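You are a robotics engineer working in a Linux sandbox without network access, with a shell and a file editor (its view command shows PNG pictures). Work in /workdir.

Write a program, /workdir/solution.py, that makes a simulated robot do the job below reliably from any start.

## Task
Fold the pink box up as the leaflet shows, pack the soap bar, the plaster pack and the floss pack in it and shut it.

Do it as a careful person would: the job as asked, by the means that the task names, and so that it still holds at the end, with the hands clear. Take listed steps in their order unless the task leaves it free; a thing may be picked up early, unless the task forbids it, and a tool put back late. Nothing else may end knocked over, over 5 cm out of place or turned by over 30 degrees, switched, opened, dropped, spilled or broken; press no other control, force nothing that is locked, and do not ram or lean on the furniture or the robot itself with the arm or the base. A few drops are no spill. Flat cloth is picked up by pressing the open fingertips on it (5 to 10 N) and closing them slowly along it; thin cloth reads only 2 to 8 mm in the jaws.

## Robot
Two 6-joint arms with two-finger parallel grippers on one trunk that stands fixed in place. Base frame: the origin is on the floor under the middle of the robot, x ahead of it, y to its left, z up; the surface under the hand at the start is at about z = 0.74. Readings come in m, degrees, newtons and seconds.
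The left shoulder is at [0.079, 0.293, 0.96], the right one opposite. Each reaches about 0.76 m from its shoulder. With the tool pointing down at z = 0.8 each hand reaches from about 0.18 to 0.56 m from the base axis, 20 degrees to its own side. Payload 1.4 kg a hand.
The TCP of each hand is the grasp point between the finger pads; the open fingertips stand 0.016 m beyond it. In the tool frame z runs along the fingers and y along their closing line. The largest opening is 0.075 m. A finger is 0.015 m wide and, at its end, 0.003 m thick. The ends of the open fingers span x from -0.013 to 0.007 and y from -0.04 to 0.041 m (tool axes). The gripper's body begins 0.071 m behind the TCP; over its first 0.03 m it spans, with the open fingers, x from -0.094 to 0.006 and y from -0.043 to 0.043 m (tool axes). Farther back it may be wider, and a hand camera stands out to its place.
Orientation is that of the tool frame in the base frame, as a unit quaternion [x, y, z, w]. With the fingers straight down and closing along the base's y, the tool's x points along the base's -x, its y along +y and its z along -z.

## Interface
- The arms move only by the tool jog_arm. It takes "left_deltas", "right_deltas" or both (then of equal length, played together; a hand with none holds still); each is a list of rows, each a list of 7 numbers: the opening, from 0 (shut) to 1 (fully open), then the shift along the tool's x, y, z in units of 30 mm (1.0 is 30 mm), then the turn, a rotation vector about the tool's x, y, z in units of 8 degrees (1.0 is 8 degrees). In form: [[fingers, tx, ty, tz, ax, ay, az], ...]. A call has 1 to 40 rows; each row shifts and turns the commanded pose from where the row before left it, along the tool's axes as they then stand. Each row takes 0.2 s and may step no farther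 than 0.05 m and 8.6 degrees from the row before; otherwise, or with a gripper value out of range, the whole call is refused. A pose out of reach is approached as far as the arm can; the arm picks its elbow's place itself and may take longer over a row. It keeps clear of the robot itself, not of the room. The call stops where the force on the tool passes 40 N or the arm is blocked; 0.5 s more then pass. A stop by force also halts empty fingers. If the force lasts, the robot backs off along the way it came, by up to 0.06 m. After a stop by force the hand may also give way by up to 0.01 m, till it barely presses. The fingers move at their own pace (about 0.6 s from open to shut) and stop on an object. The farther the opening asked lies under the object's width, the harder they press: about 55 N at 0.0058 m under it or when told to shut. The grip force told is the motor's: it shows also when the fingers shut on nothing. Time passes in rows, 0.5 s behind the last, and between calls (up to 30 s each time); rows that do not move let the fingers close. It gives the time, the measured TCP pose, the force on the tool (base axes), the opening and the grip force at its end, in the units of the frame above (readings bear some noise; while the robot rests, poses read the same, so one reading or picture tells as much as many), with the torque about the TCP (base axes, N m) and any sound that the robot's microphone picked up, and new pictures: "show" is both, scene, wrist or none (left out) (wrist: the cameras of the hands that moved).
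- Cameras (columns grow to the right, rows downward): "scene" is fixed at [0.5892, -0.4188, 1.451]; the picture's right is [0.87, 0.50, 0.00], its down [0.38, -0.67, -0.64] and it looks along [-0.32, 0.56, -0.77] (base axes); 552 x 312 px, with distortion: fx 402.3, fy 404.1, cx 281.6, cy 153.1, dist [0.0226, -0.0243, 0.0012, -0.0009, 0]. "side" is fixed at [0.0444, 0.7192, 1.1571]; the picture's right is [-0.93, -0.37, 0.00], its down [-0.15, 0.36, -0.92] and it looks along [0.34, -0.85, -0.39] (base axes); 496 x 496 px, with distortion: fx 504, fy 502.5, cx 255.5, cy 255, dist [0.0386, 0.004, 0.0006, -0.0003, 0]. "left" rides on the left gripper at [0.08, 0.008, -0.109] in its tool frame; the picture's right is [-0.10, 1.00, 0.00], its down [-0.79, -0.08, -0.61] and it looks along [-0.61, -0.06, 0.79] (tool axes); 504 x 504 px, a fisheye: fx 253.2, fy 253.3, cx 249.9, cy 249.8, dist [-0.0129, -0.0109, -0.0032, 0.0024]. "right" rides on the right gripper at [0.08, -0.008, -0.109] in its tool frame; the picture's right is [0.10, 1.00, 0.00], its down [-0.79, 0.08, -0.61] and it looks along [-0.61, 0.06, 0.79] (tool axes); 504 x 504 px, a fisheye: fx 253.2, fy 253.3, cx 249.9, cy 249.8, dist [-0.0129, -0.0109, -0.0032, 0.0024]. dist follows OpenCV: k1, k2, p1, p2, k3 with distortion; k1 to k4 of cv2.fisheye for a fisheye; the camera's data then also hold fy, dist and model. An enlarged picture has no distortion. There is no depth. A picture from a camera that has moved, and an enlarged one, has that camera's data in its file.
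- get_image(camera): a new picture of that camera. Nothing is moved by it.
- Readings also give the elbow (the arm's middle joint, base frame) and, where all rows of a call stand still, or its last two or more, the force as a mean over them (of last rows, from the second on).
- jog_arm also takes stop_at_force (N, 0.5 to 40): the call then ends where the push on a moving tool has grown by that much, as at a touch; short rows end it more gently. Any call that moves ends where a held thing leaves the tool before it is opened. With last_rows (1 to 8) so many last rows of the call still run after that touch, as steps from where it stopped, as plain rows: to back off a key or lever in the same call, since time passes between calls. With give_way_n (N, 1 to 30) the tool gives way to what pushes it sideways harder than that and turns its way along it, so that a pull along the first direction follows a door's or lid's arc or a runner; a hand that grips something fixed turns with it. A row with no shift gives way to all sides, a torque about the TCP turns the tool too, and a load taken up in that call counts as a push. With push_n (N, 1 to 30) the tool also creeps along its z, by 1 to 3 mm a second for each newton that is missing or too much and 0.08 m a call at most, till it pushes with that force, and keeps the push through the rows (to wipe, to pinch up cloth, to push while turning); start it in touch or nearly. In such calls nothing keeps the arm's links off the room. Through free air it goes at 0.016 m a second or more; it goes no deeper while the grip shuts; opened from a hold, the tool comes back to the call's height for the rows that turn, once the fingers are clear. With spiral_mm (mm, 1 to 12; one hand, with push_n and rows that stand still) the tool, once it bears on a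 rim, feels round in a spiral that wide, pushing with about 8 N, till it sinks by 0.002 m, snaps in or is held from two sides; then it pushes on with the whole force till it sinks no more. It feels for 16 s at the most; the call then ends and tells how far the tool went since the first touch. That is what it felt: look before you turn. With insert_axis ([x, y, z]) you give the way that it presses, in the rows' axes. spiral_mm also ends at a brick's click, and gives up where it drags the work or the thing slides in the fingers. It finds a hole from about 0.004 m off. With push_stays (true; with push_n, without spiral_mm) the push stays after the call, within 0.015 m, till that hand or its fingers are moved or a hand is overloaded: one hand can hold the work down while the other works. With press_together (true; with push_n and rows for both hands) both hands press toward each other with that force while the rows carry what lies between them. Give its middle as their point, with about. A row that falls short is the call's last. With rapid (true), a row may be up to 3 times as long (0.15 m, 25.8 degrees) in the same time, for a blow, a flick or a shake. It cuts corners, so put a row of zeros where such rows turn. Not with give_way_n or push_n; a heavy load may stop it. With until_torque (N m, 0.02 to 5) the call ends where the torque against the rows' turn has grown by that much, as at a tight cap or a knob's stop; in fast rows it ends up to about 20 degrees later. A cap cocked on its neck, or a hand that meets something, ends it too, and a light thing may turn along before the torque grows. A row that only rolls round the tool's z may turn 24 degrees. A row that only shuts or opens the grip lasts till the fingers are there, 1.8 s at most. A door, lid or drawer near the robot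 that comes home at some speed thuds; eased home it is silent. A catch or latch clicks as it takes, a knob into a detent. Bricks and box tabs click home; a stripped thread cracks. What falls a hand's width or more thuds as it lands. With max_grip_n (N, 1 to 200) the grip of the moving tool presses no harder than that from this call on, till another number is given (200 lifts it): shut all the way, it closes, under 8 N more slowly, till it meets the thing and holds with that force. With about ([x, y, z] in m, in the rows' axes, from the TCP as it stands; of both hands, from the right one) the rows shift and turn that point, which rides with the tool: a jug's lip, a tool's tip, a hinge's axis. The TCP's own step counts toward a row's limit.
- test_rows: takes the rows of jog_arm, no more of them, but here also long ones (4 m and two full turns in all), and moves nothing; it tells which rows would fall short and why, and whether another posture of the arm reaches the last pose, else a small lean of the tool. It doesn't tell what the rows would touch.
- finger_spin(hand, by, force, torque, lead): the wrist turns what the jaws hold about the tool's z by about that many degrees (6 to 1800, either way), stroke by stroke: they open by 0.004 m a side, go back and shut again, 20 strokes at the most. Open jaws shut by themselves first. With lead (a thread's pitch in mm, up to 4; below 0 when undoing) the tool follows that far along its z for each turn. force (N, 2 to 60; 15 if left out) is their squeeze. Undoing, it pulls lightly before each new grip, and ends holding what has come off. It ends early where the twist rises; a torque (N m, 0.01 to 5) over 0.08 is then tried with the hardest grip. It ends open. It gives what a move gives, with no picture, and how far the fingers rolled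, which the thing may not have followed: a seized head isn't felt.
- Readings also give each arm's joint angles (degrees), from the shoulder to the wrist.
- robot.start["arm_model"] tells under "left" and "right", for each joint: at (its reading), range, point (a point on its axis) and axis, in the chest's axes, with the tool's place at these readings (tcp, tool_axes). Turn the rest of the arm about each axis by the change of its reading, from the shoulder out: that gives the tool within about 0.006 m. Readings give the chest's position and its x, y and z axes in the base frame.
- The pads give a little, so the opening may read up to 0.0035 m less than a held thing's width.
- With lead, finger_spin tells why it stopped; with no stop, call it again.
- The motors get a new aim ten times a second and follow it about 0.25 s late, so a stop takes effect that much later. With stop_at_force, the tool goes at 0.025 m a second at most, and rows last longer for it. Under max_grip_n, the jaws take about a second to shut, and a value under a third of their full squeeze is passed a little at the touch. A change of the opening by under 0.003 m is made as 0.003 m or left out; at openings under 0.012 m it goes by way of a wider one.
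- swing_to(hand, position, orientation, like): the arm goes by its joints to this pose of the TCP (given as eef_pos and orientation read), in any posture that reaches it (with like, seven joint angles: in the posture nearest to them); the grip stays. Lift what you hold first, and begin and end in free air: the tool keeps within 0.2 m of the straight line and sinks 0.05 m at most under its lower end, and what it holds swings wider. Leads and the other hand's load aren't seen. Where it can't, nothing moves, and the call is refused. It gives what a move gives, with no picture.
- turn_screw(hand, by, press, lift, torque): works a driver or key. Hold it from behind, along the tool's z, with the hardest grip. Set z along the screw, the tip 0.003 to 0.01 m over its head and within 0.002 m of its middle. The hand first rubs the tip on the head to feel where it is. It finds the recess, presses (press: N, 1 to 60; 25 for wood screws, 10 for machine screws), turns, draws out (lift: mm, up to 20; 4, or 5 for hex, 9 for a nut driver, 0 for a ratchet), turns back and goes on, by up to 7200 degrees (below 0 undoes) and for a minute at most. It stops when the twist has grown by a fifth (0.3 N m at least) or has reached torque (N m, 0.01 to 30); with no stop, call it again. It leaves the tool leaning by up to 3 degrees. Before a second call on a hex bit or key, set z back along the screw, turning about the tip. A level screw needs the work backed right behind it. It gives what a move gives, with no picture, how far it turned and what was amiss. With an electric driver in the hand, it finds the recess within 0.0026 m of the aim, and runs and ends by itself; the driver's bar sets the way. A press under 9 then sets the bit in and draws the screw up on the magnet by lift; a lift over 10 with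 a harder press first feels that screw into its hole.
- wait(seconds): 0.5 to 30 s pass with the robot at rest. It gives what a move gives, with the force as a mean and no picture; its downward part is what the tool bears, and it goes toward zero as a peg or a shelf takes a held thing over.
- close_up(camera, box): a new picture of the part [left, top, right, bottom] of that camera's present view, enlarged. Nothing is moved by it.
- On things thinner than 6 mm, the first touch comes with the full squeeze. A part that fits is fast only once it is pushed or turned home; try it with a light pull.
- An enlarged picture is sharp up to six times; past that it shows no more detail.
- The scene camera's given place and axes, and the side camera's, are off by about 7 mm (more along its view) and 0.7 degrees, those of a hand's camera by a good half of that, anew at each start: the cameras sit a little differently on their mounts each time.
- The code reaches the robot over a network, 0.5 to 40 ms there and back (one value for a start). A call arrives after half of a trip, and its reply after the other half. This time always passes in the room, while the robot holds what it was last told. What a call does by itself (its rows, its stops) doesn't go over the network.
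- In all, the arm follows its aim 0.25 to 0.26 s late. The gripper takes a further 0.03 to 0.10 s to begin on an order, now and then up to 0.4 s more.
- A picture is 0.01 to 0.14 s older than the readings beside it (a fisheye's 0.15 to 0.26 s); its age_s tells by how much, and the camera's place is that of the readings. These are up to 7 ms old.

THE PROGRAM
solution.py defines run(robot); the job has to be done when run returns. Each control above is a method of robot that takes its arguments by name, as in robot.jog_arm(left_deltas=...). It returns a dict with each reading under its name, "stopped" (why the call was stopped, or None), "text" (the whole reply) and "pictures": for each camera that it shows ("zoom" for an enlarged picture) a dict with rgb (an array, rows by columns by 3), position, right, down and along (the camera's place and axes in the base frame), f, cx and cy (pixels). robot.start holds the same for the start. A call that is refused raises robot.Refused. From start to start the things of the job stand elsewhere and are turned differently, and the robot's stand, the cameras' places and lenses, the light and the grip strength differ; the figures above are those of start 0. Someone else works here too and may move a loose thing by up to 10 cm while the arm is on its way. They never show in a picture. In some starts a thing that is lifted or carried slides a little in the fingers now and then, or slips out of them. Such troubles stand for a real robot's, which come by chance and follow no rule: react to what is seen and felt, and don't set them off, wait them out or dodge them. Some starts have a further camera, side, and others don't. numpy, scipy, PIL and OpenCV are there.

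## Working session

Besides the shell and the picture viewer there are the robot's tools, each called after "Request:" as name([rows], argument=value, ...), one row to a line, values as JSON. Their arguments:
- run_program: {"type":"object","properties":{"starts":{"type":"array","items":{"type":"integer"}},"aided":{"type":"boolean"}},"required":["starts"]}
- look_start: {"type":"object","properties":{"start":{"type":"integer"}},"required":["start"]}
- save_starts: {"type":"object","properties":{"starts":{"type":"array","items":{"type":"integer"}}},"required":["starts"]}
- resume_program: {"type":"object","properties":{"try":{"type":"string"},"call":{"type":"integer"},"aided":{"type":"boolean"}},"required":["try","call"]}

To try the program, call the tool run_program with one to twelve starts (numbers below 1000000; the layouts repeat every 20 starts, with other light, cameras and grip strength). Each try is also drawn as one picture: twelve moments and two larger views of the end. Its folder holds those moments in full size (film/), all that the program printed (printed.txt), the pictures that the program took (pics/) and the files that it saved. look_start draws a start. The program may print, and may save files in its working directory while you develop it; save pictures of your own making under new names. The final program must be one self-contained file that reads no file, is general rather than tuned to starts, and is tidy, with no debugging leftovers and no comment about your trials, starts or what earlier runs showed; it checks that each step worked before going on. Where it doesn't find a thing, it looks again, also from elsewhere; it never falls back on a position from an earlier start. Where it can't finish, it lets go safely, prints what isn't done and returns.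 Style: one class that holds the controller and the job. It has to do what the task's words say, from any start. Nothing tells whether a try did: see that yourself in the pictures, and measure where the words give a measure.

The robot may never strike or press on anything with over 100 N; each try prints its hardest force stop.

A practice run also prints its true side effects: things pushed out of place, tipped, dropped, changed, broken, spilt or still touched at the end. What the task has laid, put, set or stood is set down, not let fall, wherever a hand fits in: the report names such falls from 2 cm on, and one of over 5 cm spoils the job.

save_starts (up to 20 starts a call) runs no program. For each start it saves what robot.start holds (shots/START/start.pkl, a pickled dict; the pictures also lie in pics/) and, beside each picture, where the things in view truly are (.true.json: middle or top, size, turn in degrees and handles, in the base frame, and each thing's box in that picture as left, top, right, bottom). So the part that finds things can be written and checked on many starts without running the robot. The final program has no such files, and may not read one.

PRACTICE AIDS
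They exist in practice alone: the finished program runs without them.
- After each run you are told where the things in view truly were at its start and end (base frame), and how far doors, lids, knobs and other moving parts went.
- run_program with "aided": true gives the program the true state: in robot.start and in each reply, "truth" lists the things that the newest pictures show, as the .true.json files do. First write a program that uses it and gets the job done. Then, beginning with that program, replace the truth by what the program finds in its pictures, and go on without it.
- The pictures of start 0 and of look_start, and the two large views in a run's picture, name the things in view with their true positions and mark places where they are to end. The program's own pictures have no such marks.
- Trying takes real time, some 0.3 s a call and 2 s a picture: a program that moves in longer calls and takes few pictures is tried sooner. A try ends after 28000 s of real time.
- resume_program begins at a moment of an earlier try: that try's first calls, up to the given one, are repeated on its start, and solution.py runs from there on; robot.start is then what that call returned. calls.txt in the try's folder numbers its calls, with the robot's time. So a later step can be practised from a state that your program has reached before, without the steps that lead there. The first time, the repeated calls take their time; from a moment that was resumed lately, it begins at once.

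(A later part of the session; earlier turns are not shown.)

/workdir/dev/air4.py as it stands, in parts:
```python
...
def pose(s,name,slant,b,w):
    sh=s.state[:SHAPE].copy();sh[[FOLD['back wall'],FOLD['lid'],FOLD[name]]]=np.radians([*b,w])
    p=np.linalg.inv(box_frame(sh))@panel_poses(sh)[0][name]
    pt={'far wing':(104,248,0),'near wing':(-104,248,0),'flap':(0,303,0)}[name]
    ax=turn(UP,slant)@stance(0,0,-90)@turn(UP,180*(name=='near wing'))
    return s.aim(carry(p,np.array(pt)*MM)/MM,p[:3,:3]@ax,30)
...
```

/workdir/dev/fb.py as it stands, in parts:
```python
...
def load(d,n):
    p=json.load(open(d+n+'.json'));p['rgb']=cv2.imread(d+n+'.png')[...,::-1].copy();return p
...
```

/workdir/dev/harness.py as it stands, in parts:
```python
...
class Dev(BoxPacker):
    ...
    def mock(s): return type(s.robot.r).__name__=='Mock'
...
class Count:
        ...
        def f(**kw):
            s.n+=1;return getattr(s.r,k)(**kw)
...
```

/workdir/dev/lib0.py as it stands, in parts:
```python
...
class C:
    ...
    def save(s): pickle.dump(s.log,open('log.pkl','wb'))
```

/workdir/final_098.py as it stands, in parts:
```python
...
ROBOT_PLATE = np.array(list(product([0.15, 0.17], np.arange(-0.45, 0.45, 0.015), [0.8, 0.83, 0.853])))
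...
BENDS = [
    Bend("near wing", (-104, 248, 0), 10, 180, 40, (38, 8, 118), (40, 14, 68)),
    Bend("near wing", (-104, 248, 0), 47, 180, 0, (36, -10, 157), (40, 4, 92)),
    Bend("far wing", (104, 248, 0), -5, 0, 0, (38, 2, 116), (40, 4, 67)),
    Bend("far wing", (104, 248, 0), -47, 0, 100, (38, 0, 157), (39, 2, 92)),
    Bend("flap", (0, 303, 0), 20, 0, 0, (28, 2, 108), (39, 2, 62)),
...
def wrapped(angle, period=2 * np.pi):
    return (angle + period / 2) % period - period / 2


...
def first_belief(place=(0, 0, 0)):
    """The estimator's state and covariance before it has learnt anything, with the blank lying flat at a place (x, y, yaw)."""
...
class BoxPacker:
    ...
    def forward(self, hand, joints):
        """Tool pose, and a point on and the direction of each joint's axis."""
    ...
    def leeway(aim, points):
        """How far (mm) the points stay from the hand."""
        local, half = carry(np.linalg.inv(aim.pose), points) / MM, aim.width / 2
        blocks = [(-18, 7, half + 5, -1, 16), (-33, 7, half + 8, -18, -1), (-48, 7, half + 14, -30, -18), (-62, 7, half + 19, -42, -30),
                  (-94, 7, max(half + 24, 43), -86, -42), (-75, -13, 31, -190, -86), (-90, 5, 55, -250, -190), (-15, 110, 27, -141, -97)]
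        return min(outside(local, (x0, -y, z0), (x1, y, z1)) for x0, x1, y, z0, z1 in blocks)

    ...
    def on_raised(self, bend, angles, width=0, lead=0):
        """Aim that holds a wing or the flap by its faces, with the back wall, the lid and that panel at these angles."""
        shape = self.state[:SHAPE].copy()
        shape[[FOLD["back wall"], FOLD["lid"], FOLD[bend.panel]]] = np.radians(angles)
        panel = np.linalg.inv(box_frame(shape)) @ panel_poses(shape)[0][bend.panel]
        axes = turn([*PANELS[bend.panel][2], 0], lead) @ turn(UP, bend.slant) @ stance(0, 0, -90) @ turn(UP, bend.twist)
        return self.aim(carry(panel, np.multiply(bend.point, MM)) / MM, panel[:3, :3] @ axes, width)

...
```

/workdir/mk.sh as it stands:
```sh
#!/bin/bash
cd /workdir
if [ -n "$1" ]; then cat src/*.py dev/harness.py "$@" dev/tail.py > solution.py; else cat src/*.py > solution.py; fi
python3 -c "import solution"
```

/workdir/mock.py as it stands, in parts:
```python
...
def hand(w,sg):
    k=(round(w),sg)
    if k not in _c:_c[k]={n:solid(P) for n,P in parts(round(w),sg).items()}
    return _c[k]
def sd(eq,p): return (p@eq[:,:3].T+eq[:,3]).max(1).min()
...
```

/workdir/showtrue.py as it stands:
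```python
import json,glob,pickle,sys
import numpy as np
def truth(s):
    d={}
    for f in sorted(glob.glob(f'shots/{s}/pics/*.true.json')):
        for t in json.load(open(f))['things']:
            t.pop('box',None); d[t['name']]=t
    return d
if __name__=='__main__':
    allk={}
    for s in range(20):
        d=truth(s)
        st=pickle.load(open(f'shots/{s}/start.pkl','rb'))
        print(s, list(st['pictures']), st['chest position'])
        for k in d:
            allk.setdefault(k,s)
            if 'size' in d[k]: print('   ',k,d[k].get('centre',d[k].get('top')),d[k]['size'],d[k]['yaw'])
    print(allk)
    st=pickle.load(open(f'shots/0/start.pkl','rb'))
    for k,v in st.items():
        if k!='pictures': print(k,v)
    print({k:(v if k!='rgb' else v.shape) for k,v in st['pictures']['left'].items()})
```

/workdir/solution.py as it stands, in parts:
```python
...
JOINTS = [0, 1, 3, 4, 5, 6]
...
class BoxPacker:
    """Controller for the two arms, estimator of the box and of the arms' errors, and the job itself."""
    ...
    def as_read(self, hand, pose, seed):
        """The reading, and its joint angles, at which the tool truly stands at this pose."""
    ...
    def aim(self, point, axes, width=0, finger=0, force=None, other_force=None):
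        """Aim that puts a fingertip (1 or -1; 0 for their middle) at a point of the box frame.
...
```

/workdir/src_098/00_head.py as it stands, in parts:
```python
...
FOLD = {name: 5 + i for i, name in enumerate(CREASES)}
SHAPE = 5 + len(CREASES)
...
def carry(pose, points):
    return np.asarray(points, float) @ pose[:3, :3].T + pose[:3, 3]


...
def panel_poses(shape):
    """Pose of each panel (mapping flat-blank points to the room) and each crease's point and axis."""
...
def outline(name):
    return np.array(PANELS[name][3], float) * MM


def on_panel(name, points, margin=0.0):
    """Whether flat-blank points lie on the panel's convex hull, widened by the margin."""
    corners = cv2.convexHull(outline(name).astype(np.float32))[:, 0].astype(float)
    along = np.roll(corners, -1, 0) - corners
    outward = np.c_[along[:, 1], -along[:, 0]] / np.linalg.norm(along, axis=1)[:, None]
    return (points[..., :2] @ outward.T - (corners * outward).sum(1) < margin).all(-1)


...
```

```bash
cd /workdir; cat dev/harness.py dev/tail.py; cat src/45_pack.py
```

```text
import pickle, time, inspect
np.set_printoptions(precision=1, suppress=True, linewidth=190)
SHORT={'far side':'FS','near side':'NS','far front ear':'ff','near front ear':'nf','far back ear':'fb','near back ear':'nb','front wall':'FW','wall top':'WT','inner wall':'IW','back wall':'BW','lid':'LID','far wing':'fw','near wing':'nw','flap':'FL'}
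def truth_name(k,handed):
    f,n=('right','left') if handed>0 else ('left','right')
    return k.replace('far',f).replace('near ',n+' ').replace('wing','lid wing').replace('flap','lid flap')
class Dev(BoxPacker):
    misses=[];tries=5;verbose=1;cheat=False;finger=0;clicks=0;adrift=set()
    def truth(s,r=None):
        d=s.__dict__.setdefault('known',{})
        d.update({t['name'].replace('pink box ',''):t for t in (r or s.reading).get('truth',[])});return d
    def true_shape(s):
        t=s.truth();b=t.get('pink box');sh=s.state[:SHAPE].copy()
        if b is None or s.mock:return sh
        sh[:2]=b['centre'][:2];sh[3]=np.radians(b['yaw'])
        for k in SHORT:
            n=truth_name(k,sh[HANDED])
            if n in t:sh[FOLD[k]]=np.radians(t[n]['now'])
        return sh
    @property
    def mock(s): return type(s.robot.r).__name__=='Mock'
    def say(s,tag,*hands):
        if s.mock:return
        t=s.truth();b=t.get('pink box');o='%5.1f #%d %s:'%(s.reading['time'],s.robot.n,tag)
        for h in hands:o+=' %s%s w%.1f g%.0f F%s'%(h[0].upper(),s.fingertip(h,s.finger),s.width(h),s.reading[h+'_grip_force'],np.round(s.reading[h+'_force']).astype(int))
        if b:
            sh=s.true_shape();o+=' box(%.0f %.0f %.1f t%.0f)'%(sh[0]*1000,sh[1]*1000,b['yaw'],b['tilt'])
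            o+=' '+' '.join('%s%.0f'%(SHORT[k],np.degrees(sh[FOLD[k]])) for k in SHORT if abs(sh[FOLD[k]])>0.015)
        ex=[l for l in s.reading['text'].split('\n') if not l.startswith(('left_','right_','chest','time','stops so','left joints','right joints','truth'))]
        print(o,*[e[:200] for e in ex])
    def box_from_truth(s):
        t=s.truth(s.robot.start)['pink box'];s.state[:5]=t['centre'][0],t['centre'][1],0.74,np.radians(t['yaw']),np.sign(np.cos(np.radians(t['yaw'])))
    def caller(s):
        own={n for n in dir(Dev) if n in Dev.__dict__}|{'move','move_both','jog','travel','settle','ease','follow','trace'}
        for f in inspect.stack(0)[2:]:
            if f.function not in own and not f.function.startswith('<'):return f.function
    def jog(s,steps,**k):
        if s.mock:s.robot.r.tag=s.caller()
        q0={h:s.read_joints(h) for h in steps};r=super().jog(steps,**k)
        if not s.mock:
            with open('jogs.pkl','ab') as f:pickle.dump(dict(n=s.robot.n,who=s.caller(),ok=r,q0=q0,steps=steps,reading={k:v for k,v in s.reading.items() if k not in('pictures','text','truth')}),f)
        if s.verbose>1 or not r or 'heard' in s.reading:s.say(s.caller(),*steps)
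        return r
    split=False
    def move(s,hand,aims,*a,**k):
        if not s.split:return super().move(hand,aims,*a,**k)
        return all([super(Dev,s).move(hand,[aim],*a,**k) for aim in aims])
    def inspect(s,hand,name,degrees,*a):
        if s.mock:return s.expect(name,degrees,3)
        return super().inspect(hand,name,degrees,*a)
    def wait(s,t):
        super().wait(t)
        if t>2 and s.caller() in('bend','raise_back'):s.say('held',s.hand_at(1))
    def bend(s,hand,b):
        super().bend(hand,b);s.say('bent '+b.panel)
    def fit_view(s,name,view):
        if s.mock:return 0
        b=inspect.stack(0)[1].function=='bend'
        if b:
            s.truth(s.robot.get_image(camera='scene'));N=('back wall','lid','near wing','far wing','flap');a0=np.array([s.angle(n) for n in N]);t0=s.fingertip(name)
        r=super().fit_view(name,view);s.misses.append(round(r*1000))
        if b:
            sh=s.true_shape();print('   bendfit #%d m%d'%(s.robot.n,r*1000),'before',a0,'after',np.array([s.angle(n) for n in N]),'true',np.degrees([sh[FOLD[n]] for n in N]),'tip',s.fingertip(name)-t0)
        return r
    def look(s,name,view=None):
        if s.mock:return View(s.robot.start['pictures'][name],np.eye(4))
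        view=view or BoxPacker.view(s,name);s.misses=[]
        before={k:(v.copy() if hasattr(v,'copy') else v) for k,v in s.__dict__.items() if k in('state','covariance','joints','slack')}
        t0=s.tool(name)
        try:return super().look(name,view)
        finally:
            sh=s.true_shape();d=s.state[:SHAPE]-sh;d[3]=(d[3]+np.pi)%(2*np.pi)-np.pi
            pickle.dump(dict(before,name=name,picture=view.picture,true=sh,after=s.state.copy(),reading={k:v for k,v in s.reading.items() if k not in('pictures','text')},model=s.model,chest=s.chest,mount=s.mount),open('look_%03d.pkl'%s.robot.n,'wb'))
            if s.verbose:print('   look #%d %s %s: m%s err%s %.1f'%(s.robot.n,name,s.caller(),s.misses,d[:3]*1000,np.degrees(d[3])),*['%s%+.0f'%(SHORT[k],np.degrees(d[FOLD[k]])) for k in SHORT if abs(d[FOLD[k]])>0.035],'hand%s'%((s.tool(name)-t0)[:3,3]*1000))
    TAGS=dict(set_up='cal',fold_sides='sides',fold_ears='ears',fold_front='front',fold_lid='lid',raise_back='back',pack='packed',shut='end')
    def attempt(s,step,*a):
        class W:
            def __eq__(w,o):return step==o
            def __ne__(w,o):return step!=o
            def __call__(w):
                try:step()
                except Exception as e:
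                    import traceback;s.say('MISHAP %s %s'%(type(e).__name__,[x.name for x in traceback.extract_tb(e.__traceback__)][1:]));raise
        r=super().attempt(W(),*a)
        if step.__name__ in('set_up','pack','shut') and r and not s.mock:print(s.goods_err(GOODS))
        if r:s.ckpt(s.TAGS[step.__name__])
        return r
    def try_blank(s,place,pictures):
        r=super().try_blank(place,pictures);print('   try_blank',place*[1000,1000,57.3],'->',s.state[[0,1,3]]*[1000,1000,57.3],'miss',round(r*1000));return r
    def find_box(s,creases):
        if s.mock:
            s.view=lambda n:View(s.robot.start['pictures'][n],np.eye(4));s.overlook()
            for h in HANDS:s.park(h,ALOFT)
            return 0
        V=[];v0=s.view;s.view=lambda n:V.append((n,v0(n))) or V[-1][1]
        before={k:(v.copy() if hasattr(v,'copy') else v) for k,v in s.__dict__.items() if k in('state','covariance','joints','slack','model','chest','mount')}
        try:r=super().find_box(creases)
        finally:del s.view
        s.truth(s.robot.get_image(camera='scene'))
        sh=s.true_shape();d=s.state[:SHAPE]-sh;pickle.dump(dict(before,V=[(n,v.picture) for n,v in V],true=sh),open('fbox_%03d.pkl'%s.robot.n,'wb'))
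        print('   find_box #%d err%s %.1f'%(s.robot.n,d[:3]*1000,(np.degrees(d[3])+180)%360-180),*['%s%+.0f'%(SHORT[k],np.degrees(d[FOLD[k]])) for k in SHORT if abs(d[FOLD[k]])>0.035])
        return r
    def fold_side(s,side):
        super().fold_side(side);s.say('creased %d'%side)
    def goods_err(s,names):
        t=s.truth();o=[]
        for g in names:
            p={**s.goods,**s.packed}[g]
            if g in t:o.append('%s(%.0f %.0f %.0f) true(%.0f %.0f %.0f %.0f t%d)'%(g[:4],p[0]*1000,p[1]*1000,np.degrees(p[2]),*np.array(t[g]['centre'])*1000,t[g]['yaw'],t[g]['tilt']))
        return ' '.join(o)
    def search_good(s,name,views,*a,**k):
        if not s.mock:pickle.dump(dict(v=[tuple(v) for v in views],name=name,a=a,state=s.state,goods=s.goods,T=s.truth()),open('view_%03d.pkl'%s.robot.n,'wb'))
        r=super().search_good(name,views,*a,**k);s.score=r[1];return r
    def sight(s,hand,name,*a):
        r=super().sight(hand,name,*a);print('   sight #%d %s %s sc%.2f %s'%(s.robot.n,s.caller(),r,s.score,s.goods_err([name])));return r
    def shift_box(s,side,place):
        print('   shift to',place*[1000,1000,57.3]);r=super().shift_box(side,place);s.say('shifted');return r
    def drag(s,name,target):
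        print('   drag',name,'to',target*[1000,1000,57.3]);return super().drag(name,target)
    def zoom(s,cam,P,w):
        if s.mock:return
        P=carry(box_frame(s.state),np.array(P)*MM);p=s.robot.start['pictures'][cam]
        c=s.camera(cam,p)[0];u=project(p,c,P);k=p['f']*w*MM/((P-c[:3,3])@c[:3,2])/2;H,W=p['rgb'].shape[:2];ky=k*H/W
        return s.robot.close_up(camera=cam,box=[int(max(0,u[0]-k)),int(max(0,u[1]-ky)),int(min(W,u[0]+k)),int(min(H,u[1]+ky))])
    def ckpt(s,tag):
        if s.mock:return
        s.say('CKPT '+tag)
        d={k:v for k,v in s.__dict__.items() if k not in('robot',)};d['strokes']=[BENDS.index(b) for b in s.strokes];d['start0']=s.robot.start;d['n']=s.robot.n
        pickle.dump(d,open('ck_%s.pkl'%tag,'wb'))
class Count:
    def __init__(s,r,n=0): s.r=r;s.n=n;s.start=r.start;s.Refused=r.Refused
    def __getattr__(s,k):
        def f(**kw):
            s.n+=1;return getattr(s.r,k)(**kw)
        return f
def fresh(robot,cls=None):
    s=(cls or Dev)(Count(robot))
    if s.mock:robot.bind(s)
    return s
def resume(robot,path,cls=None):
    d=pickle.load(open('/workdir/runs/%s/ck_%s.pkl'%tuple(path.split(':')),'rb'));s=object.__new__(cls or Dev);st=d.pop('start0');n=d.pop('n');s.__dict__.update(d);s.strokes=[BENDS[i] for i in d.get('strokes',range(5))];s.robot=Count(robot,n);s.robot.start=st
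    if s.mock:robot.r=dict(s.reading);robot.bind(s)
    return s


_run=run
def run(robot):
    try: _run(robot)
    except Failed as e: print('FAILED',e)
    finally:
        if type(robot).__name__!='Mock': print(' '*2600)

    # ---------------------------------------------------------------- packing

    def in_slot(self, name, lean, height, force=None):
        """Aim over a thing's place in the box; the hand leans less than it is asked to where its camera needs the room."""
        while lean > 8 and self.leeway(self.aim((*SLOTS[name], 7), stance(0, lean)), ROBOT_PLATE) < 9:
            lean -= 4
        return self.aim((*SLOTS[name], height), stance(0, lean), force=force)

    def in_box(self, name):
        """Where a thing lies in the box frame: x and y (mm), and the degrees by which it lies askew."""
        x, y, _ = carry(np.linalg.inv(box_frame(self.state)), self.top_of(name).mean(0)) / MM
        return np.array([x, y, np.degrees(wrapped(self.goods[name][2] - self.state[3], np.pi))])

    def is_inside(self, name):
        return np.abs(self.in_box(name)[:2]).max() < 65

    def agape(self, name):
        return GOODS[name][1] + (12 if self.is_inside(name) else 23)

    def plan_grasp(self, name, place, obstacles, margin):
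        """A hand, its turn against the thing and its lean with which the thing can be taken at this place and set in the box."""
        for lean, hand in product((20, 15, 25, 30), self.hands_for(place)):
            out = np.r_[unit(place[:2] - self.foot(hand)), 0]
            facing = np.pi * (out @ exp_turn(UP * place[2]) @ X < 0)
            for turned in (facing, facing + np.pi):
                aims = [self.over_good(place + out * margin * MM, place[2] + turned + np.radians(skewed), lean, height, self.agape(name))
                        for height in (4, 72, 38, 100, 125, 150) for skewed in (-margin / 2, margin / 2)]
                if (self.within_reach(hand, aims[:4] + [self.in_slot(name, lean, height) for height in (7, 72)])
                        and min(self.leeway(aim, obstacles) for aim in aims) > 2 + margin / 3):
                    return hand, turned, lean
        return None

    def handy_place(self, name, obstacles, limit):
        """The nearest place, short of the limit in x, to which a thing can be slid so that a hand can take it."""
        def free(move):
            tops = [self.top_of(name, start + share * move) for share in (0.3, 0.55, 0.8, 1)]
            room = min(np.linalg.norm(top[:, None, :2] - low, axis=-1).min() for top in tops)
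            return room > 12 * MM and tops[-1][:, 0].max() < limit - MM

        start, present = self.goods[name], self.obstacles(name)
        low = present[present[:, 2] < self.state[2] + 0.04, :2]
        moves = np.array(list(product(np.arange(-150, 46, 15) * MM, np.arange(-180, 181, 30) * MM, np.radians(ASIDES))))
        places = [start + move for move in sorted(moves, key=lambda move: np.linalg.norm(move * (0.7, 1, 0.1))) if free(move)]
        for margin, place in product((15, 7), places):
            if self.plan_grasp(name, place, obstacles, margin) and self.dragging_hand(name, place):
                return place
        for move in np.array([(-45, 0, 0), (-30, 30, 0), (-30, -30, 0)]) * MM:
            if free(move) and self.dragging_hand(name, start + move):
                return start + move
        raise Failed(f"there is no place at which the {name} could be taken")

    def bring_within_reach(self):
        """Slide those things nearer that could not be taken where they lie once the lid is up."""
        for name in sorted(self.goods, key=lambda name: abs(self.goods[name][1] - self.state[1])):
            for _ in range(3):
                lying = self.state.copy()
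                for crease, degrees in {"back wall": 42, "lid": 4, **{bend.panel: bend.rest[2] for bend in BENDS}}.items():
                    self.state[FOLD[crease]] = np.radians(degrees)
                obstacles, self.state = self.obstacles(name), lying
                if self.plan_grasp(name, self.goods[name], obstacles, 5) is None:
                    self.drag(name, self.handy_place(name, obstacles, self.row_end + 6 * MM))

    def over_grasp(self, name, turned, lean, height):
        place = self.goods[name]
        return self.over_good(place, place[2] + turned, lean, height + 3 * self.is_inside(name), self.agape(name))

    def hover(self, name, hand, turned, lean):
        """Bring the hand over a thing. Returns whether it still lies there."""
        self.go_over(hand, self.over_grasp(name, turned, lean, 72)._replace(width=OPENING))
        return self.sight(hand, name, self.is_inside(name))

    def grasp(self, name, hand, turned, lean):
        """Take a thing across its width. Returns whether the fingers hold it."""
        high, above, down = (self.over_grasp(name, turned, lean, height) for height in (66, 30, 4))
        if not self.within_reach(hand, [high, above, down]):
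            return False
        self.move(hand, [high, above], 20)
        self.settle(hand, above, 1.5 * MM)
        self.move(hand, [down], 8)
        self.settle(hand, down, 1.5 * MM)
        if gap(self.tool(hand), down.pose)[0] < 8 * MM and abs(self.jaws(hand, 0, 10) - GOODS[name][1] - 2) < 9:
            self.carried = hand, down._replace(width=0)
            return True
        self.jaws(hand, down.width)
        self.ease(hand, 70)
        return False

    def carry_path(self, name, hand, turned, lean):
        """The lowest way from where a thing is held to over its place in the box that keeps the hand off the lid."""
        place, box, obstacles = self.goods[name], box_frame(self.state), self.obstacles(name)
        yaw, end = place[2] + turned, self.in_slot(name, lean, 72)
        twist = wrapped(np.arctan2(box[1, 0], box[0, 0]) - yaw)
        ways = [[self.over_good(place, yaw, lean, 72, 0),
                 self.over_good(place[:2] - max(self.in_box(name)[1] - level, 0) * MM * box[:2, 1], yaw + share * twist, lean, height, 0)]
                for height, level, share in product((72, 95), (40, 10), (0.2, 0, 0.4))]
        for way in ways + [[self.over_good(place, yaw, lean, height, 0) for height in (72, 210)] + [self.in_slot(name, lean, 210)]]:
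            with suppress(Failed):
                poses = [self.leaning(hand, aim.pose) for aim in way] + [end.pose]
                passed = [Aim(between(a, b, part), 50, ()) for a, b in zip(poses, poses[1:]) for part in np.linspace(0.1, 1, 10)]
                room = min(self.leeway(aim, obstacles) for aim in passed)
                if room > (8 if len(way) == 2 else 0) and self.within_reach(hand, passed[2::3]):
                    return [Aim(pose, 0, ()) for pose in poses]
        raise Failed(f"there is no free way to carry the {name}")

    def put_in(self, name, hand, turned, lean):
        """Carry the held thing over the far side, set it down in the box and see where it has come to lie."""
        width = self.width(hand)
        if self.move(hand, self.carry_path(name, hand, turned, lean), 20) and self.width(hand) > width - 6:
            self.look(hand)
            over = self.in_slot(name, lean, 35)
            if self.move(hand, [self.in_slot(name, lean, 66), over], 12):
                self.settle(hand, over, 1.5 * MM)
                self.move(hand, [self.in_slot(name, lean, 7, force=-1.5 * UP)], 6)
        held = self.width(hand) > width - 6
        self.jaws(hand, width + 8)
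        self.carried = None
        self.goods[name] = np.r_[carry(self.tool(hand), TIP * MM)[:2], self.state[3]]
        here = Aim(self.tool(hand), width + 8, ())
        way_up = drawn_back(here, 0, 3), drawn_back(here, 0, 75), drawn_back(here, 0, 90)._replace(width=OPENING)
        self.move(hand, [self.adapted(hand, aim) for aim in way_up], 15)
        self.sight(hand, name, held and self.is_inside(name))

    def pack_good(self, name):
        """Put a thing in the box. Where it comes to lie off its place, it is taken up again, twice at the most."""
        corrections, limit = 0, self.row_end + 6 * MM
        for _ in range(10):
            obstacles, far_end = self.obstacles(name), self.top_of(name)[:, 0].max()
            plan = self.plan_grasp(name, self.goods[name], obstacles, 0) if far_end < limit else None
            if self.is_inside(name):
                if plan is None or corrections == 2 or (np.abs(self.in_box(name) - (*SLOTS[name], 0)) < (6, 9, 12)).all():
                    self.packed[name] = self.goods.pop(name)
                    return
                corrections += 1
            if plan is None:
                self.drag(name, self.handy_place(name, obstacles, limit))
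            elif self.hover(name, *plan):
                if self.grasp(name, *plan):
                    self.put_in(name, *plan)
                elif not self.is_inside(name):
                    limit = min(limit, max(far_end - 5 * MM, self.row_end - 30 * MM))
        raise Failed(f"the {name} cannot be packed")

    def pack(self):
        self.keep_site()
        for name in GOODS:
            if name in self.goods:
                self.pack_good(name)
```

```bash
cd /workdir; cat > dev/m_room.py <<'E'
_run0=run
def run(robot):
    import inspect as I
    M={};cf=BoxPacker.command_for
    def command_for(s,hand,aim):
        j=s.as_read(hand,aim.pose,s.joints[hand])[1]
        if j is not None:
            low,high=np.array(s.model[hand]['range'],float)[JOINTS].T;low[2]=20
            r=np.minimum(np.degrees(j)-low,high-np.degrees(j));k=int(r.argmin())
            st=[f.function for f in I.stack(0)[1:] if not f.function.startswith('<') and f.function not in('move','move_both','follow','trace','step','run','w','insist')]
            key='/'.join(st[:2])
            if key.startswith('bend'):key+=str(5-len(s.strokes))
            if r[k]<M.get(key,(99,))[0]:M[key]=(r[k],k)
        return cf(s,hand,aim)
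    BoxPacker.command_for=command_for
    try:_run0(robot)
    finally:
        BoxPacker.command_for=cf
        print();print('ROOM',{k:(round(float(v[0]),1),v[1]) for k,v in M.items()})
E
./mk.sh dev/m.py dev/m_room.py && (python3 mock.py - 0 1 2 3 4 5 6 7 8 9 > /tmp/m1.txt 2>&1 & python3 mock.py - 10 11 12 13 14 15 16 17 18 19 > /tmp/m2.txt 2>&1; wait); cp final_098.py solution.py
python3 - <<'E'
R={}
n=-1
for l in open('/tmp/m1.txt').readlines()+open('/tmp/m2.txt').readlines():
    if l.startswith('start'):n=int(l.split()[1])
    if l.startswith('ROOM'):
        for k,v in eval(l[5:]).items():R.setdefault(k,[]).append((v[0],v[1],n))
for k,v in sorted(R.items(),key=lambda kv:min(kv[1])):
    v=sorted(v)
    if v[0][0]<22:print('%-32s n=%2d'%(k,len(v)),' '.join('%.0f/j%d@%d'%x for x in v[:6]),' med %.0f'%v[len(v)//2][0])
E
```

```text
travel/overlook                  n=20 2/j3@4 2/j3@13 2/j3@15 2/j3@11 2/j3@2 2/j3@19  med 4
travel/park                      n=20 2/j3@4 2/j3@11 2/j3@13 2/j3@15 4/j3@8 5/j3@9  med 7
travel/check_back_ear            n=20 2/j3@0 2/j3@6 2/j3@12 2/j3@19 3/j3@9 3/j3@2  med 3
travel/go_over                   n=20 2/j3@15 3/j3@6 4/j3@12 6/j3@3 6/j3@7 6/j3@17  med 9
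travel/bend                      n=20 3/j3@7 6/j3@0 7/j3@6 7/j3@12 8/j3@4 8/j3@13  med 11
bend/bend1                       n=20 4/j3@7 5/j3@6 5/j3@12 6/j3@0 6/j3@3 7/j3@2  med 7
ease/let_go                      n=20 4/j3@17 6/j3@4 6/j3@11 6/j3@13 7/j3@8 8/j3@0  med 8
travel/lower_lid                 n=20 4/j3@7 7/j3@0 10/j3@6 10/j3@12 11/j3@3 13/j3@2  med 14
travel/start_fold                n=20 6/j3@4 6/j3@11 6/j3@13 7/j3@8 12/j3@15 13/j3@9  med 19
travel/pinch_lift                n=20 6/j3@4 6/j3@11 6/j3@13 6/j3@15 9/j3@9 9/j3@8  med 14
drag/drag                        n=17 7/j2@13 11/j2@11 13/j2@9 13/j2@15 14/j2@8 15/j2@4  med 35
bend/bend4                       n=20 8/j3@4 8/j3@13 8/j3@15 8/j3@11 15/j3@1 15/j3@14  med 16
travel/raise_back                n=20 10/j3@7 12/j3@0 14/j3@1 14/j3@2 14/j3@3 14/j3@4  med 14
bend/bend3                       n=20 10/j5@7 12/j2@0 13/j2@3 13/j5@6 13/j5@12 14/j2@2  med 16
travel/calibrate                 n=20 12/j3@13 12/j3@2 14/j3@14 14/j3@15 14/j3@6 14/j3@8  med 14
travel/drag_blank                n= 5 12/j3@13 14/j3@4 14/j3@10 14/j3@11 14/j3@16  med 14
pinch_lift/start_fold            n=20 12/j3@4 12/j3@11 12/j3@13 13/j3@8 18/j3@15 19/j3@9  med 26
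travel/grip_wall                 n=20 12/j3@2 14/j3@6 14/j3@1 14/j3@14 14/j3@17 14/j3@0  med 14
ease/drag                        n=17 12/j2@13 21/j2@11 23/j2@9 26/j2@18 27/j2@8 28/j2@15  med 52
travel/press_on                  n=20 13/j3@13 13/j3@15 13/j3@4 13/j3@11 14/j3@6 14/j3@1  med 14
put_in/pack_good                 n=20 13/j2@5 13/j2@8 13/j2@9 16/j3@14 16/j2@18 17/j2@4  med 20
travel/hold_ridge                n=20 14/j3@1 18/j3@15 18/j3@4 18/j3@11 18/j3@13 26/j4@5  med 26
travel/fold_ear                  n=20 14/j3@0 14/j3@1 14/j3@2 14/j3@3 14/j3@4 14/j3@5  med 14
grasp/pack_good                  n=20 15/j2@9 17/j3@14 19/j3@1 19/j2@11 19/j2@13 19/j3@19  med 23
bear/lock_front                  n=20 15/j3@4 15/j3@11 15/j3@13 15/j3@15 18/j3@17 21/j3@12  med 21
bend/bend2                       n=20 15/j5@7 18/j5@0 20/j5@6 20/j5@12 21/j5@3 22/j5@2  med 25
raise_back                       n=20 15/j3@7 18/j3@0 20/j4@19 20/j4@1 20/j4@2 20/j4@3  med 20
hook_inner_wall/fold_front       n=20 16/j3@4 16/j3@11 16/j3@13 16/j3@15 18/j3@17 19/j3@2  med 20
bend/bend0                       n=20 19/j2@0 19/j2@7 20/j2@3 20/j2@6 20/j2@12 20/j2@2  med 22
roll_front/fold_front            n=20 19/j3@4 19/j3@11 19/j3@13 19/j3@15 22/j3@17 24/j3@0  med 25
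ease/fold_side                   n=20 19/j2@6 24/j2@7 35/j2@19 36/j2@1 38/j5@8 42/j2@3  med 50
lower_lid/shut                   n=20 20/j4@0 20/j4@7 20/j4@6 20/j4@12 20/j4@3 20/j4@2  med 21
press_on/fold_side               n=20 20/j2@6 25/j2@7 35/j2@19 39/j2@1 42/j2@3 42/j5@8  med 52
fold_ear/fold_ears               n=20 20/j2@7 22/j2@14 23/j2@3 24/j2@10 24/j2@16 24/j2@0  med 24
grip_wall/fold_ear               n=20 20/j2@7 22/j2@1 22/j2@3 22/j2@19 22/j2@6 23/j2@14  med 25
```

```bash
cd /workdir; python3 - <<'E'
from PIL import Image,ImageDraw
import glob
ims=[]
for n in range(210,220):
    f=sorted(glob.glob(f'runs/099_start{n}/film/*.png'))
    im=Image.open(f[-1]).convert('RGB');im.thumbnail((500,500));ImageDraw.Draw(im).text((5,5),str(n),fill='red');ims.append(im)
w,h=ims[0].size
M=Image.new('RGB',(w*4,h*3))
for i,im in enumerate(ims):M.paste(im,(i%4*w,i//4*h))
M.save('/tmp/end099.png');print(M.size,f[-3:])
E
```

```text
(2000, 939) ['runs/099_start219/film/09_746s.png', 'runs/099_start219/film/10_875s.png', 'runs/099_start219/film/11_1006s.png']
```

View /tmp/end099.png

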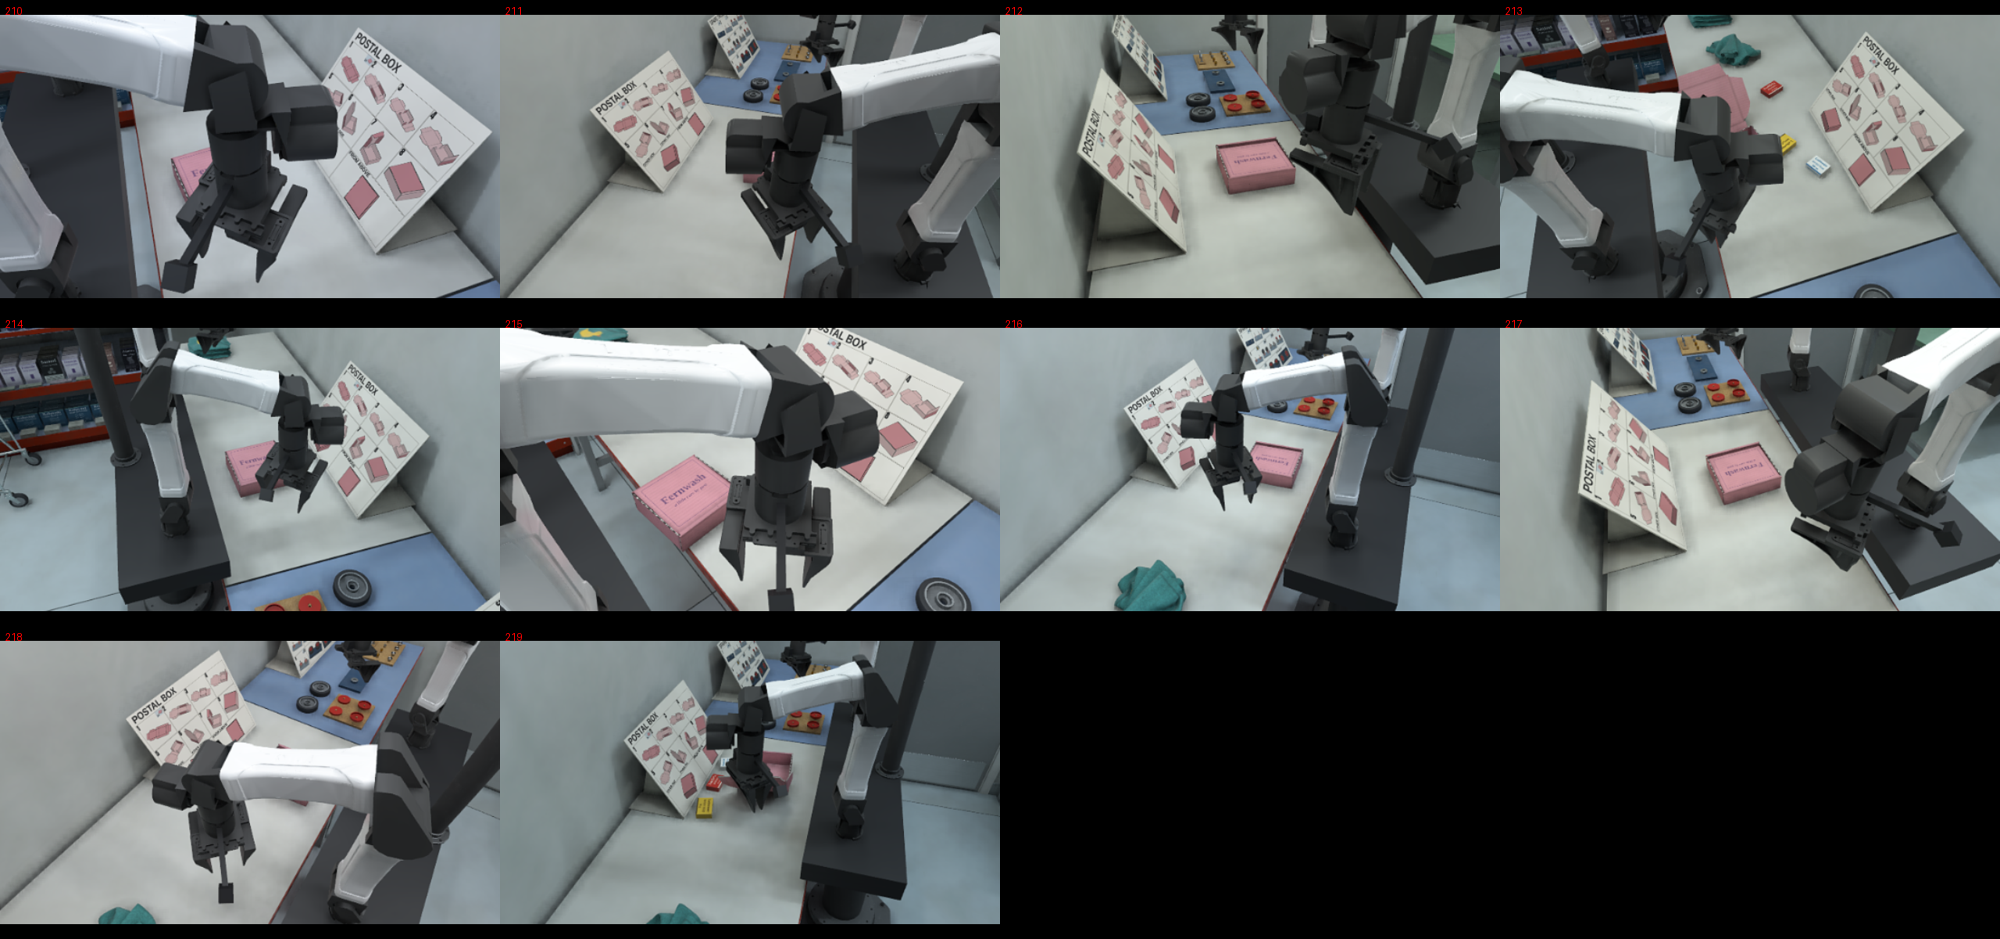

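```bash
cd /workdir; cmp solution.py final_098.py && echo clean; cat runs/099_start213/printed.txt | head; cat runs/099_start219/printed.txt | head
```

```text
clean
Mishap: the left arm cannot reach [0.326, 0.164, 0.84].
Mishap: the left arm cannot reach [0.326, 0.163, 0.84].
Mishap: the left arm cannot reach [0.326, 0.163, 0.84].
Mishap: the left arm cannot reach [0.325, 0.163, 0.84].
Mishap: the left arm cannot reach [0.325, 0.166, 0.84].
Not done: fold the lid's wings and flap in; pack the things; shut the lid.
Mishap: the left arm cannot reach [0.282, 0.195, 0.838].
Mishap: the left arm cannot reach [0.284, 0.196, 0.838].
Mishap: the left arm cannot reach [0.284, 0.197, 0.838].
Mishap: the left arm cannot reach [0.284, 0.197, 0.838].
Mishap: the left arm cannot reach [0.285, 0.197, 0.839].
Not done: fold the lid's wings and flap in; pack the things; shut the lid.
```

```bash
cd /workdir; cat > /tmp/an.py <<'E'
import pickle,numpy as np,sys
sys.path.insert(0,'/workdir')
from final_098 import *
d=pickle.load(open('runs/092_start185/ck_back.pkl','rb'))
s=object.__new__(BoxPacker);s.__dict__.update(d)
def room(hand,pose):
    foot=s.forward(hand,s.joints[hand])[1][0]
    bearing=np.arctan2(pose[1,3]-foot[1],pose[0,3]-foot[0]);twist=wrapped(bearing-np.arctan2(-pose[1,0],-pose[0,0]));side=1 if hand=='right' else -1
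    j=s.as_read(hand,pose,[side*bearing,.6,1.6,.6,1.6,side*twist])[1]
    if j is None:return -90,9
    low,high=np.array(s.model[hand]['range'],float)[JOINTS].T;low[2]=20
    r=np.minimum(np.degrees(j)-low,high-np.degrees(j));return r.min(),int(r.argmin())
if __name__=='__main__':
  print(np.array(s.model['left']['range'])[JOINTS].tolist())
  for site in((340,-50,2),(357,-22,6),(415,-41,13),(340,-10,0)):
    s.state,s.covariance=first_belief((site[0]/1000,site[1]/1000,np.radians(site[2])))
    print(site)
    b=BENDS[1]
    for top in((36,-10,157),(36,-14,157),(32,-10,157),(36,-5,157),(36,-10,152)):
        o=[]
        for sl in(35,41,47,53,59,65):
            bb=b._replace(slant=sl)
            rs=[room('left',s.on_raised(bb,a).pose) for a in np.linspace((40,14,68),top,8)]
            lw=min(s.leeway(s.on_raised(bb,a,75),ROBOT_PLATE) for a in np.linspace((40,14,68),top,8))
            o.append('sl%d: %3.0f/j%d first %3.0f lw%3.0f'%(sl,*rs[-1],min(rs[:4])[0],lw))
        print('  ',top,' | '.join(o))
E
python3 /tmp/an.py; grep -n "def leeway" -A22 src/*.py | cut -d- -f3- | head -40
```

```text
[[-148.0, 173.0], [-88.0, 118.0], [2.0, 175.0], [-88.0, 88.0], [2.0, 178.0], [-118.0, 118.0]]
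(340, -50, 2)
   (36, -10, 157) sl35:  16/j3 first  35 lw 27 | sl41:  10/j3 first  31 lw 23 | sl47:   5/j3 first  27 lw 22 | sl53:   0/j3 first  22 lw 22 | sl59:  -5/j3 first  18 lw 19 | sl65:  -9/j3 first  13 lw 10
   (36, -14, 157) sl35:  14/j3 first  37 lw 27 | sl41:   9/j3 first  33 lw 23 | sl47:   5/j3 first  28 lw 22 | sl53:   0/j3 first  24 lw 22 | sl59:  -4/j3 first  20 lw 19 | sl65:  -9/j3 first  15 lw 10
   (32, -10, 157) sl35:  15/j3 first  37 lw 27 | sl41:  10/j3 first  33 lw 23 | sl47:   5/j3 first  29 lw 22 | sl53:   0/j3 first  24 lw 22 | sl59:  -4/j3 first  20 lw 19 | sl65:  -8/j3 first  16 lw 10
   (36, -5, 157) sl35:  16/j3 first  34 lw 27 | sl41:  11/j3 first  29 lw 23 | sl47:   5/j3 first  25 lw 22 | sl53:  -0/j3 first  20 lw 22 | sl59:  -5/j3 first  16 lw 19 | sl65: -11/j3 first  11 lw 10
   (36, -10, 152) sl35:  18/j3 first  36 lw 27 | sl41:  13/j3 first  32 lw 23 | sl47:   8/j3 first  28 lw 22 | sl53:   4/j3 first  24 lw 22 | sl59:  -1/j3 first  19 lw 19 | sl65:  -6/j3 first  15 lw 10
(357, -22, 6)
   (36, -10, 157) sl35:  16/j3 first  35 lw 29 | sl41:  11/j3 first  31 lw 29 | sl47:   6/j3 first  27 lw 29 | sl53:   1/j3 first  23 lw 23 | sl59:  -3/j3 first  19 lw 20 | sl65:  -8/j3 first  15 lw 13
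   (36, -14, 157) sl35:  14/j3 first  37 lw 29 | sl41:  10/j3 first  33 lw 29 | sl47:   5/j3 first  29 lw 29 | sl53:   1/j3 first  25 lw 23 | sl59:  -3/j3 first  21 lw 20 | sl65:  -7/j3 first  16 lw 13
   (32, -10, 157) sl35:  15/j3 first  37 lw 29 | sl41:  10/j3 first  33 lw 29 | sl47:   6/j3 first  29 lw 29 | sl53:   1/j3 first  25 lw 23 | sl59:  -3/j3 first  21 lw 20 | sl65:  -7/j3 first  17 lw 13
   (36, -5, 157) sl35:  17/j3 first  34 lw 29 | sl41:  11/j3 first  30 lw 29 | sl47:   6/j3 first  26 lw 29 | sl53:   1/j3 first  21 lw 23 | sl59:  -4/j3 first  17 lw 20 | sl65:  -9/j3 first  12 lw 13
   (36, -10, 152) sl35:  18/j3 first  36 lw 29 | sl41:  14/j3 first  33 lw 29 | sl47:   9/j3 first  29 lw 29 | sl53:   4/j3 first  24 lw 23 | sl59:   0/j3 first  20 lw 20 | sl65:  -4/j3 first  16 lw 13
(415, -41, 13)
   (36, -10, 157) sl35:  22/j3 first  36 lw 55 | sl41:  14/j3 first  31 lw 49 | sl47:   7/j3 first  25 lw 48 | sl53:   1/j3 first  20 lw 48 | sl59:  -6/j3 first  14 lw 48 | sl65: -12/j3 first   8 lw 46
   (36, -14, 157) sl35:  21/j3 first  38 lw 55 | sl41:  14/j3 first  33 lw 49 | sl47:   7/j3 first  27 lw 48 | sl53:   1/j3 first  22 lw 48 | sl59:  -5/j3 first  16 lw 48 | sl65: -11/j3 first  10 lw 46
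   (32, -10, 157) sl35:  21/j3 first  38 lw 55 | sl41:  14/j3 first  33 lw 49 | sl47:   8/j3 first  27 lw 48 | sl53:   1/j3 first  22 lw 48 | sl59:  -5/j3 first  16 lw 48 | sl65: -10/j3 first  11 lw 46
   (36, -5, 157) sl35:  22/j3 first  34 lw 55 | sl41:  14/j3 first  29 lw 49 | sl47:   7/j3 first  23 lw 48 | sl53:  -0/j3 first  17 lw 48 | sl59:  -7/j3 first  11 lw 48 | sl65: -14/j3 first   5 lw 46
   (36, -10, 152) sl35:  24/j3 first  37 lw 55 | sl41:  17/j3 first  32 lw 49 | sl47:  11/j3 first  26 lw 48 | sl53:   4/j3 first  21 lw 48 | sl59:  -2/j3 first  15 lw 48 | sl65:  -8/j3 first  10 lw 46
(340, -10, 0)
   (36, -10, 157) sl35:   8/j3 first  33 lw 27 | sl41:   4/j3 first  30 lw 26 | sl47:   0/j3 first  27 lw 26 | sl53:  -4/j3 first  23 lw 24 | sl59:  -7/j3 first  20 lw 17 | sl65: -11/j3 first  16 lw 10
   (36, -14, 157) sl35:   7/j3 first  34 lw 27 | sl41:   3/j3 first  31 lw 26 | sl47:  -0/j3 first  28 lw 26 | sl53:  -4/j3 first  25 lw 24 | sl59:  -7/j3 first  21 lw 17 | sl65: -11/j3 first  18 lw 10
   (32, -10, 157) sl35:   7/j3 first  34 lw 27 | sl41:   3/j3 first  31 lw 26 | sl47:  -0/j3 first  28 lw 26 | sl53:  -4/j3 first  25 lw 24 | sl59:  -7/j3 first  21 lw 17 | sl65: -10/j3 first  18 lw 10
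   (36, -5, 157) sl35:  10/j3 first  32 lw 27 | sl41:   5/j3 first  28 lw 26 | sl47:   1/j3 first  25 lw 26 | sl53:  -4/j3 first  22 lw 24 | sl59:  -8/j3 first  18 lw 17 | sl65: -12/j3 first  14 lw 10
   (36, -10, 152) sl35:  11/j3 first  34 lw 27 | sl41:   7/j3 first  31 lw 26 | sl47:   4/j3 first  28 lw 26 | sl53:  -0/j3 first  25 lw 24 | sl59:  -4/j3 first  21 lw 17 | sl65:  -7/j3 first  18 lw 10
src/25_find.py:143:    def leeway(aim, points):
        """How far (mm) the points stay from the hand."""
        local, half = carry(np.linalg.inv(aim.pose), points) / MM, aim.width / 2
        blocks = [(-18, 7, half + 5, -1, 16), (-33, 7, half + 8, -18, -1), (-48, 7, half + 14, -30, -18), (-62, 7, half + 19, -42, -30),
                  (-94, 7, max(half + 24, 43), -86, -42), (-75, -13, 31, -190, -86), (-90, 5, 55, -250, -190), (-15, 110, 27, -141, -97)]
        return min(outside(local, (x0, -y, z0), (x1, y, z1)) for x0, x1, y, z0, z1 in blocks)

    def over_good(self, place, yaw, lean, height, width, force=None):
        """Aim that puts the fingertips at a height over a place on the table."""
        axes, point = stance(np.degrees(yaw), lean), np.r_[place[:2], self.state[2] + height * MM]
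        return Aim(frame(point - axes @ TIP * MM, axes), width, () if force is None else [(force, point)])

    def foot(self, hand):
        return self.forward(hand, self.joints[hand])[1][0][:2]

    def hands_for(self, place):
        return sorted(HANDS, key=lambda hand: np.linalg.norm(place[:2] - self.foot(hand)))

    def go_over(self, hand, aim):
        """Bring one hand over the things to pack, with the other out of the way."""
        self.park(HANDS[hand == "left"])
        self.travel(hand, aim)
```

```bash
cd /workdir; cat > /tmp/an2.py <<'E'
import sys;sys.path.insert(0,'/tmp');sys.path.insert(0,'/workdir')
from an import *
import mock
def clear(b,a,w=3,hand='left',others={}):
    sh=s.state[:SHAPE].copy()
    for k,v in {'far side':88,'near side':88,'front wall':90,'wall top':81,'inner wall':98,'far front ear':90,'near front ear':90,'far back ear':90,'near back ear':90,**others}.items():sh[FOLD[k]]=np.radians(v)
    sh[[FOLD['back wall'],FOLD['lid'],FOLD[b.panel]]]=np.radians(a)
    T=s.on_raised(b,a,w).pose.copy();T[:3,3]*=1000;Ti=np.linalg.inv(T);H=mock.hand(w,1)
    out=[]
    for k,P in panel_poses(sh)[0].items():
        o=outline(k);g=np.stack(np.meshgrid(*[np.linspace(o[:,i].min(),o[:,i].max(),50) for i in(0,1)],[0]),-1).reshape(-1,3);g=g[on_panel(k,g,1e-4)]
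        p=carry(Ti,carry(P,g)*1000)
        for n,(_,eq) in H.items():
            if k==b.panel and (n.startswith('tip') or n.startswith('mid')):continue
            out.append((round(mock.sd(eq,p)-1.5,1),k,n))
    tb=min((carry(T,v[0])[:,2].min()-740,n) for n,v in H.items())
    return sorted(out)[:4],tb
if __name__=='__main__':
  s.state,s.covariance=first_belief((.357,-.022,np.radians(6)))
  for sl in(25,30,35,41,47):
    b=BENDS[1]._replace(slant=sl);print(sl,*clear(b,b.top))
  print();print(BENDS[3].slant,*clear(BENDS[3],BENDS[3].top,others={'near wing':92}))
  for sl in(-41,-35):print(sl,*clear(BENDS[3]._replace(slant=sl),BENDS[3].top,others={'near wing':92}))
E
python3 /tmp/an2.py
```

```text
25 [(np.float64(-13.2), 'flap', 'body'), (np.float64(-5.3), 'flap', 'root1'), (np.float64(-3.0), 'flap', 'mid1'), (np.float64(0.7), 'lid', 'mid1')] (np.float64(85.1897297560322), 'tip1')
30 [(np.float64(-13.0), 'flap', 'body'), (np.float64(-3.7), 'flap', 'root1'), (np.float64(-1.7), 'flap', 'mid1'), (np.float64(1.2), 'lid', 'tip1')] (np.float64(85.42531416579504), 'tip1')
35 [(np.float64(-11.5), 'flap', 'body'), (np.float64(-2.0), 'flap', 'root1'), (np.float64(-0.7), 'flap', 'mid1'), (np.float64(0.1), 'lid', 'body')] (np.float64(85.66624405525465), 'tip1')
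41 [(np.float64(-9.3), 'flap', 'body'), (np.float64(-1.4), 'lid', 'body'), (np.float64(-0.4), 'flap', 'root1'), (np.float64(0.8), 'flap', 'mid1')] (np.float64(85.73429920107151), 'tip1')
47 [(np.float64(-8.1), 'flap', 'body'), (np.float64(-2.5), 'lid', 'body'), (np.float64(1.2), 'lid', 'tip1'), (np.float64(1.6), 'flap', 'root1')] (np.float64(85.44430403557772), 'tip1')

-47 [(np.float64(-8.1), 'flap', 'body'), (np.float64(-2.5), 'lid', 'body'), (np.float64(-1.9), 'near wing', 'body'), (np.float64(1.2), 'lid', 'tip-1')] (np.float64(106.23289984511553), 'tip-1')
-41 [(np.float64(-9.3), 'flap', 'body'), (np.float64(-1.4), 'lid', 'body'), (np.float64(-1.3), 'near wing', 'body'), (np.float64(-0.4), 'flap', 'root-1')] (np.float64(106.56582791384437), 'tip-1')
-35 [(np.float64(-11.5), 'flap', 'body'), (np.float64(-2.0), 'flap', 'root-1'), (np.float64(-0.7), 'flap', 'mid-1'), (np.float64(0.1), 'lid', 'body')] (np.float64(106.91180480483615), 'tip-1')
```

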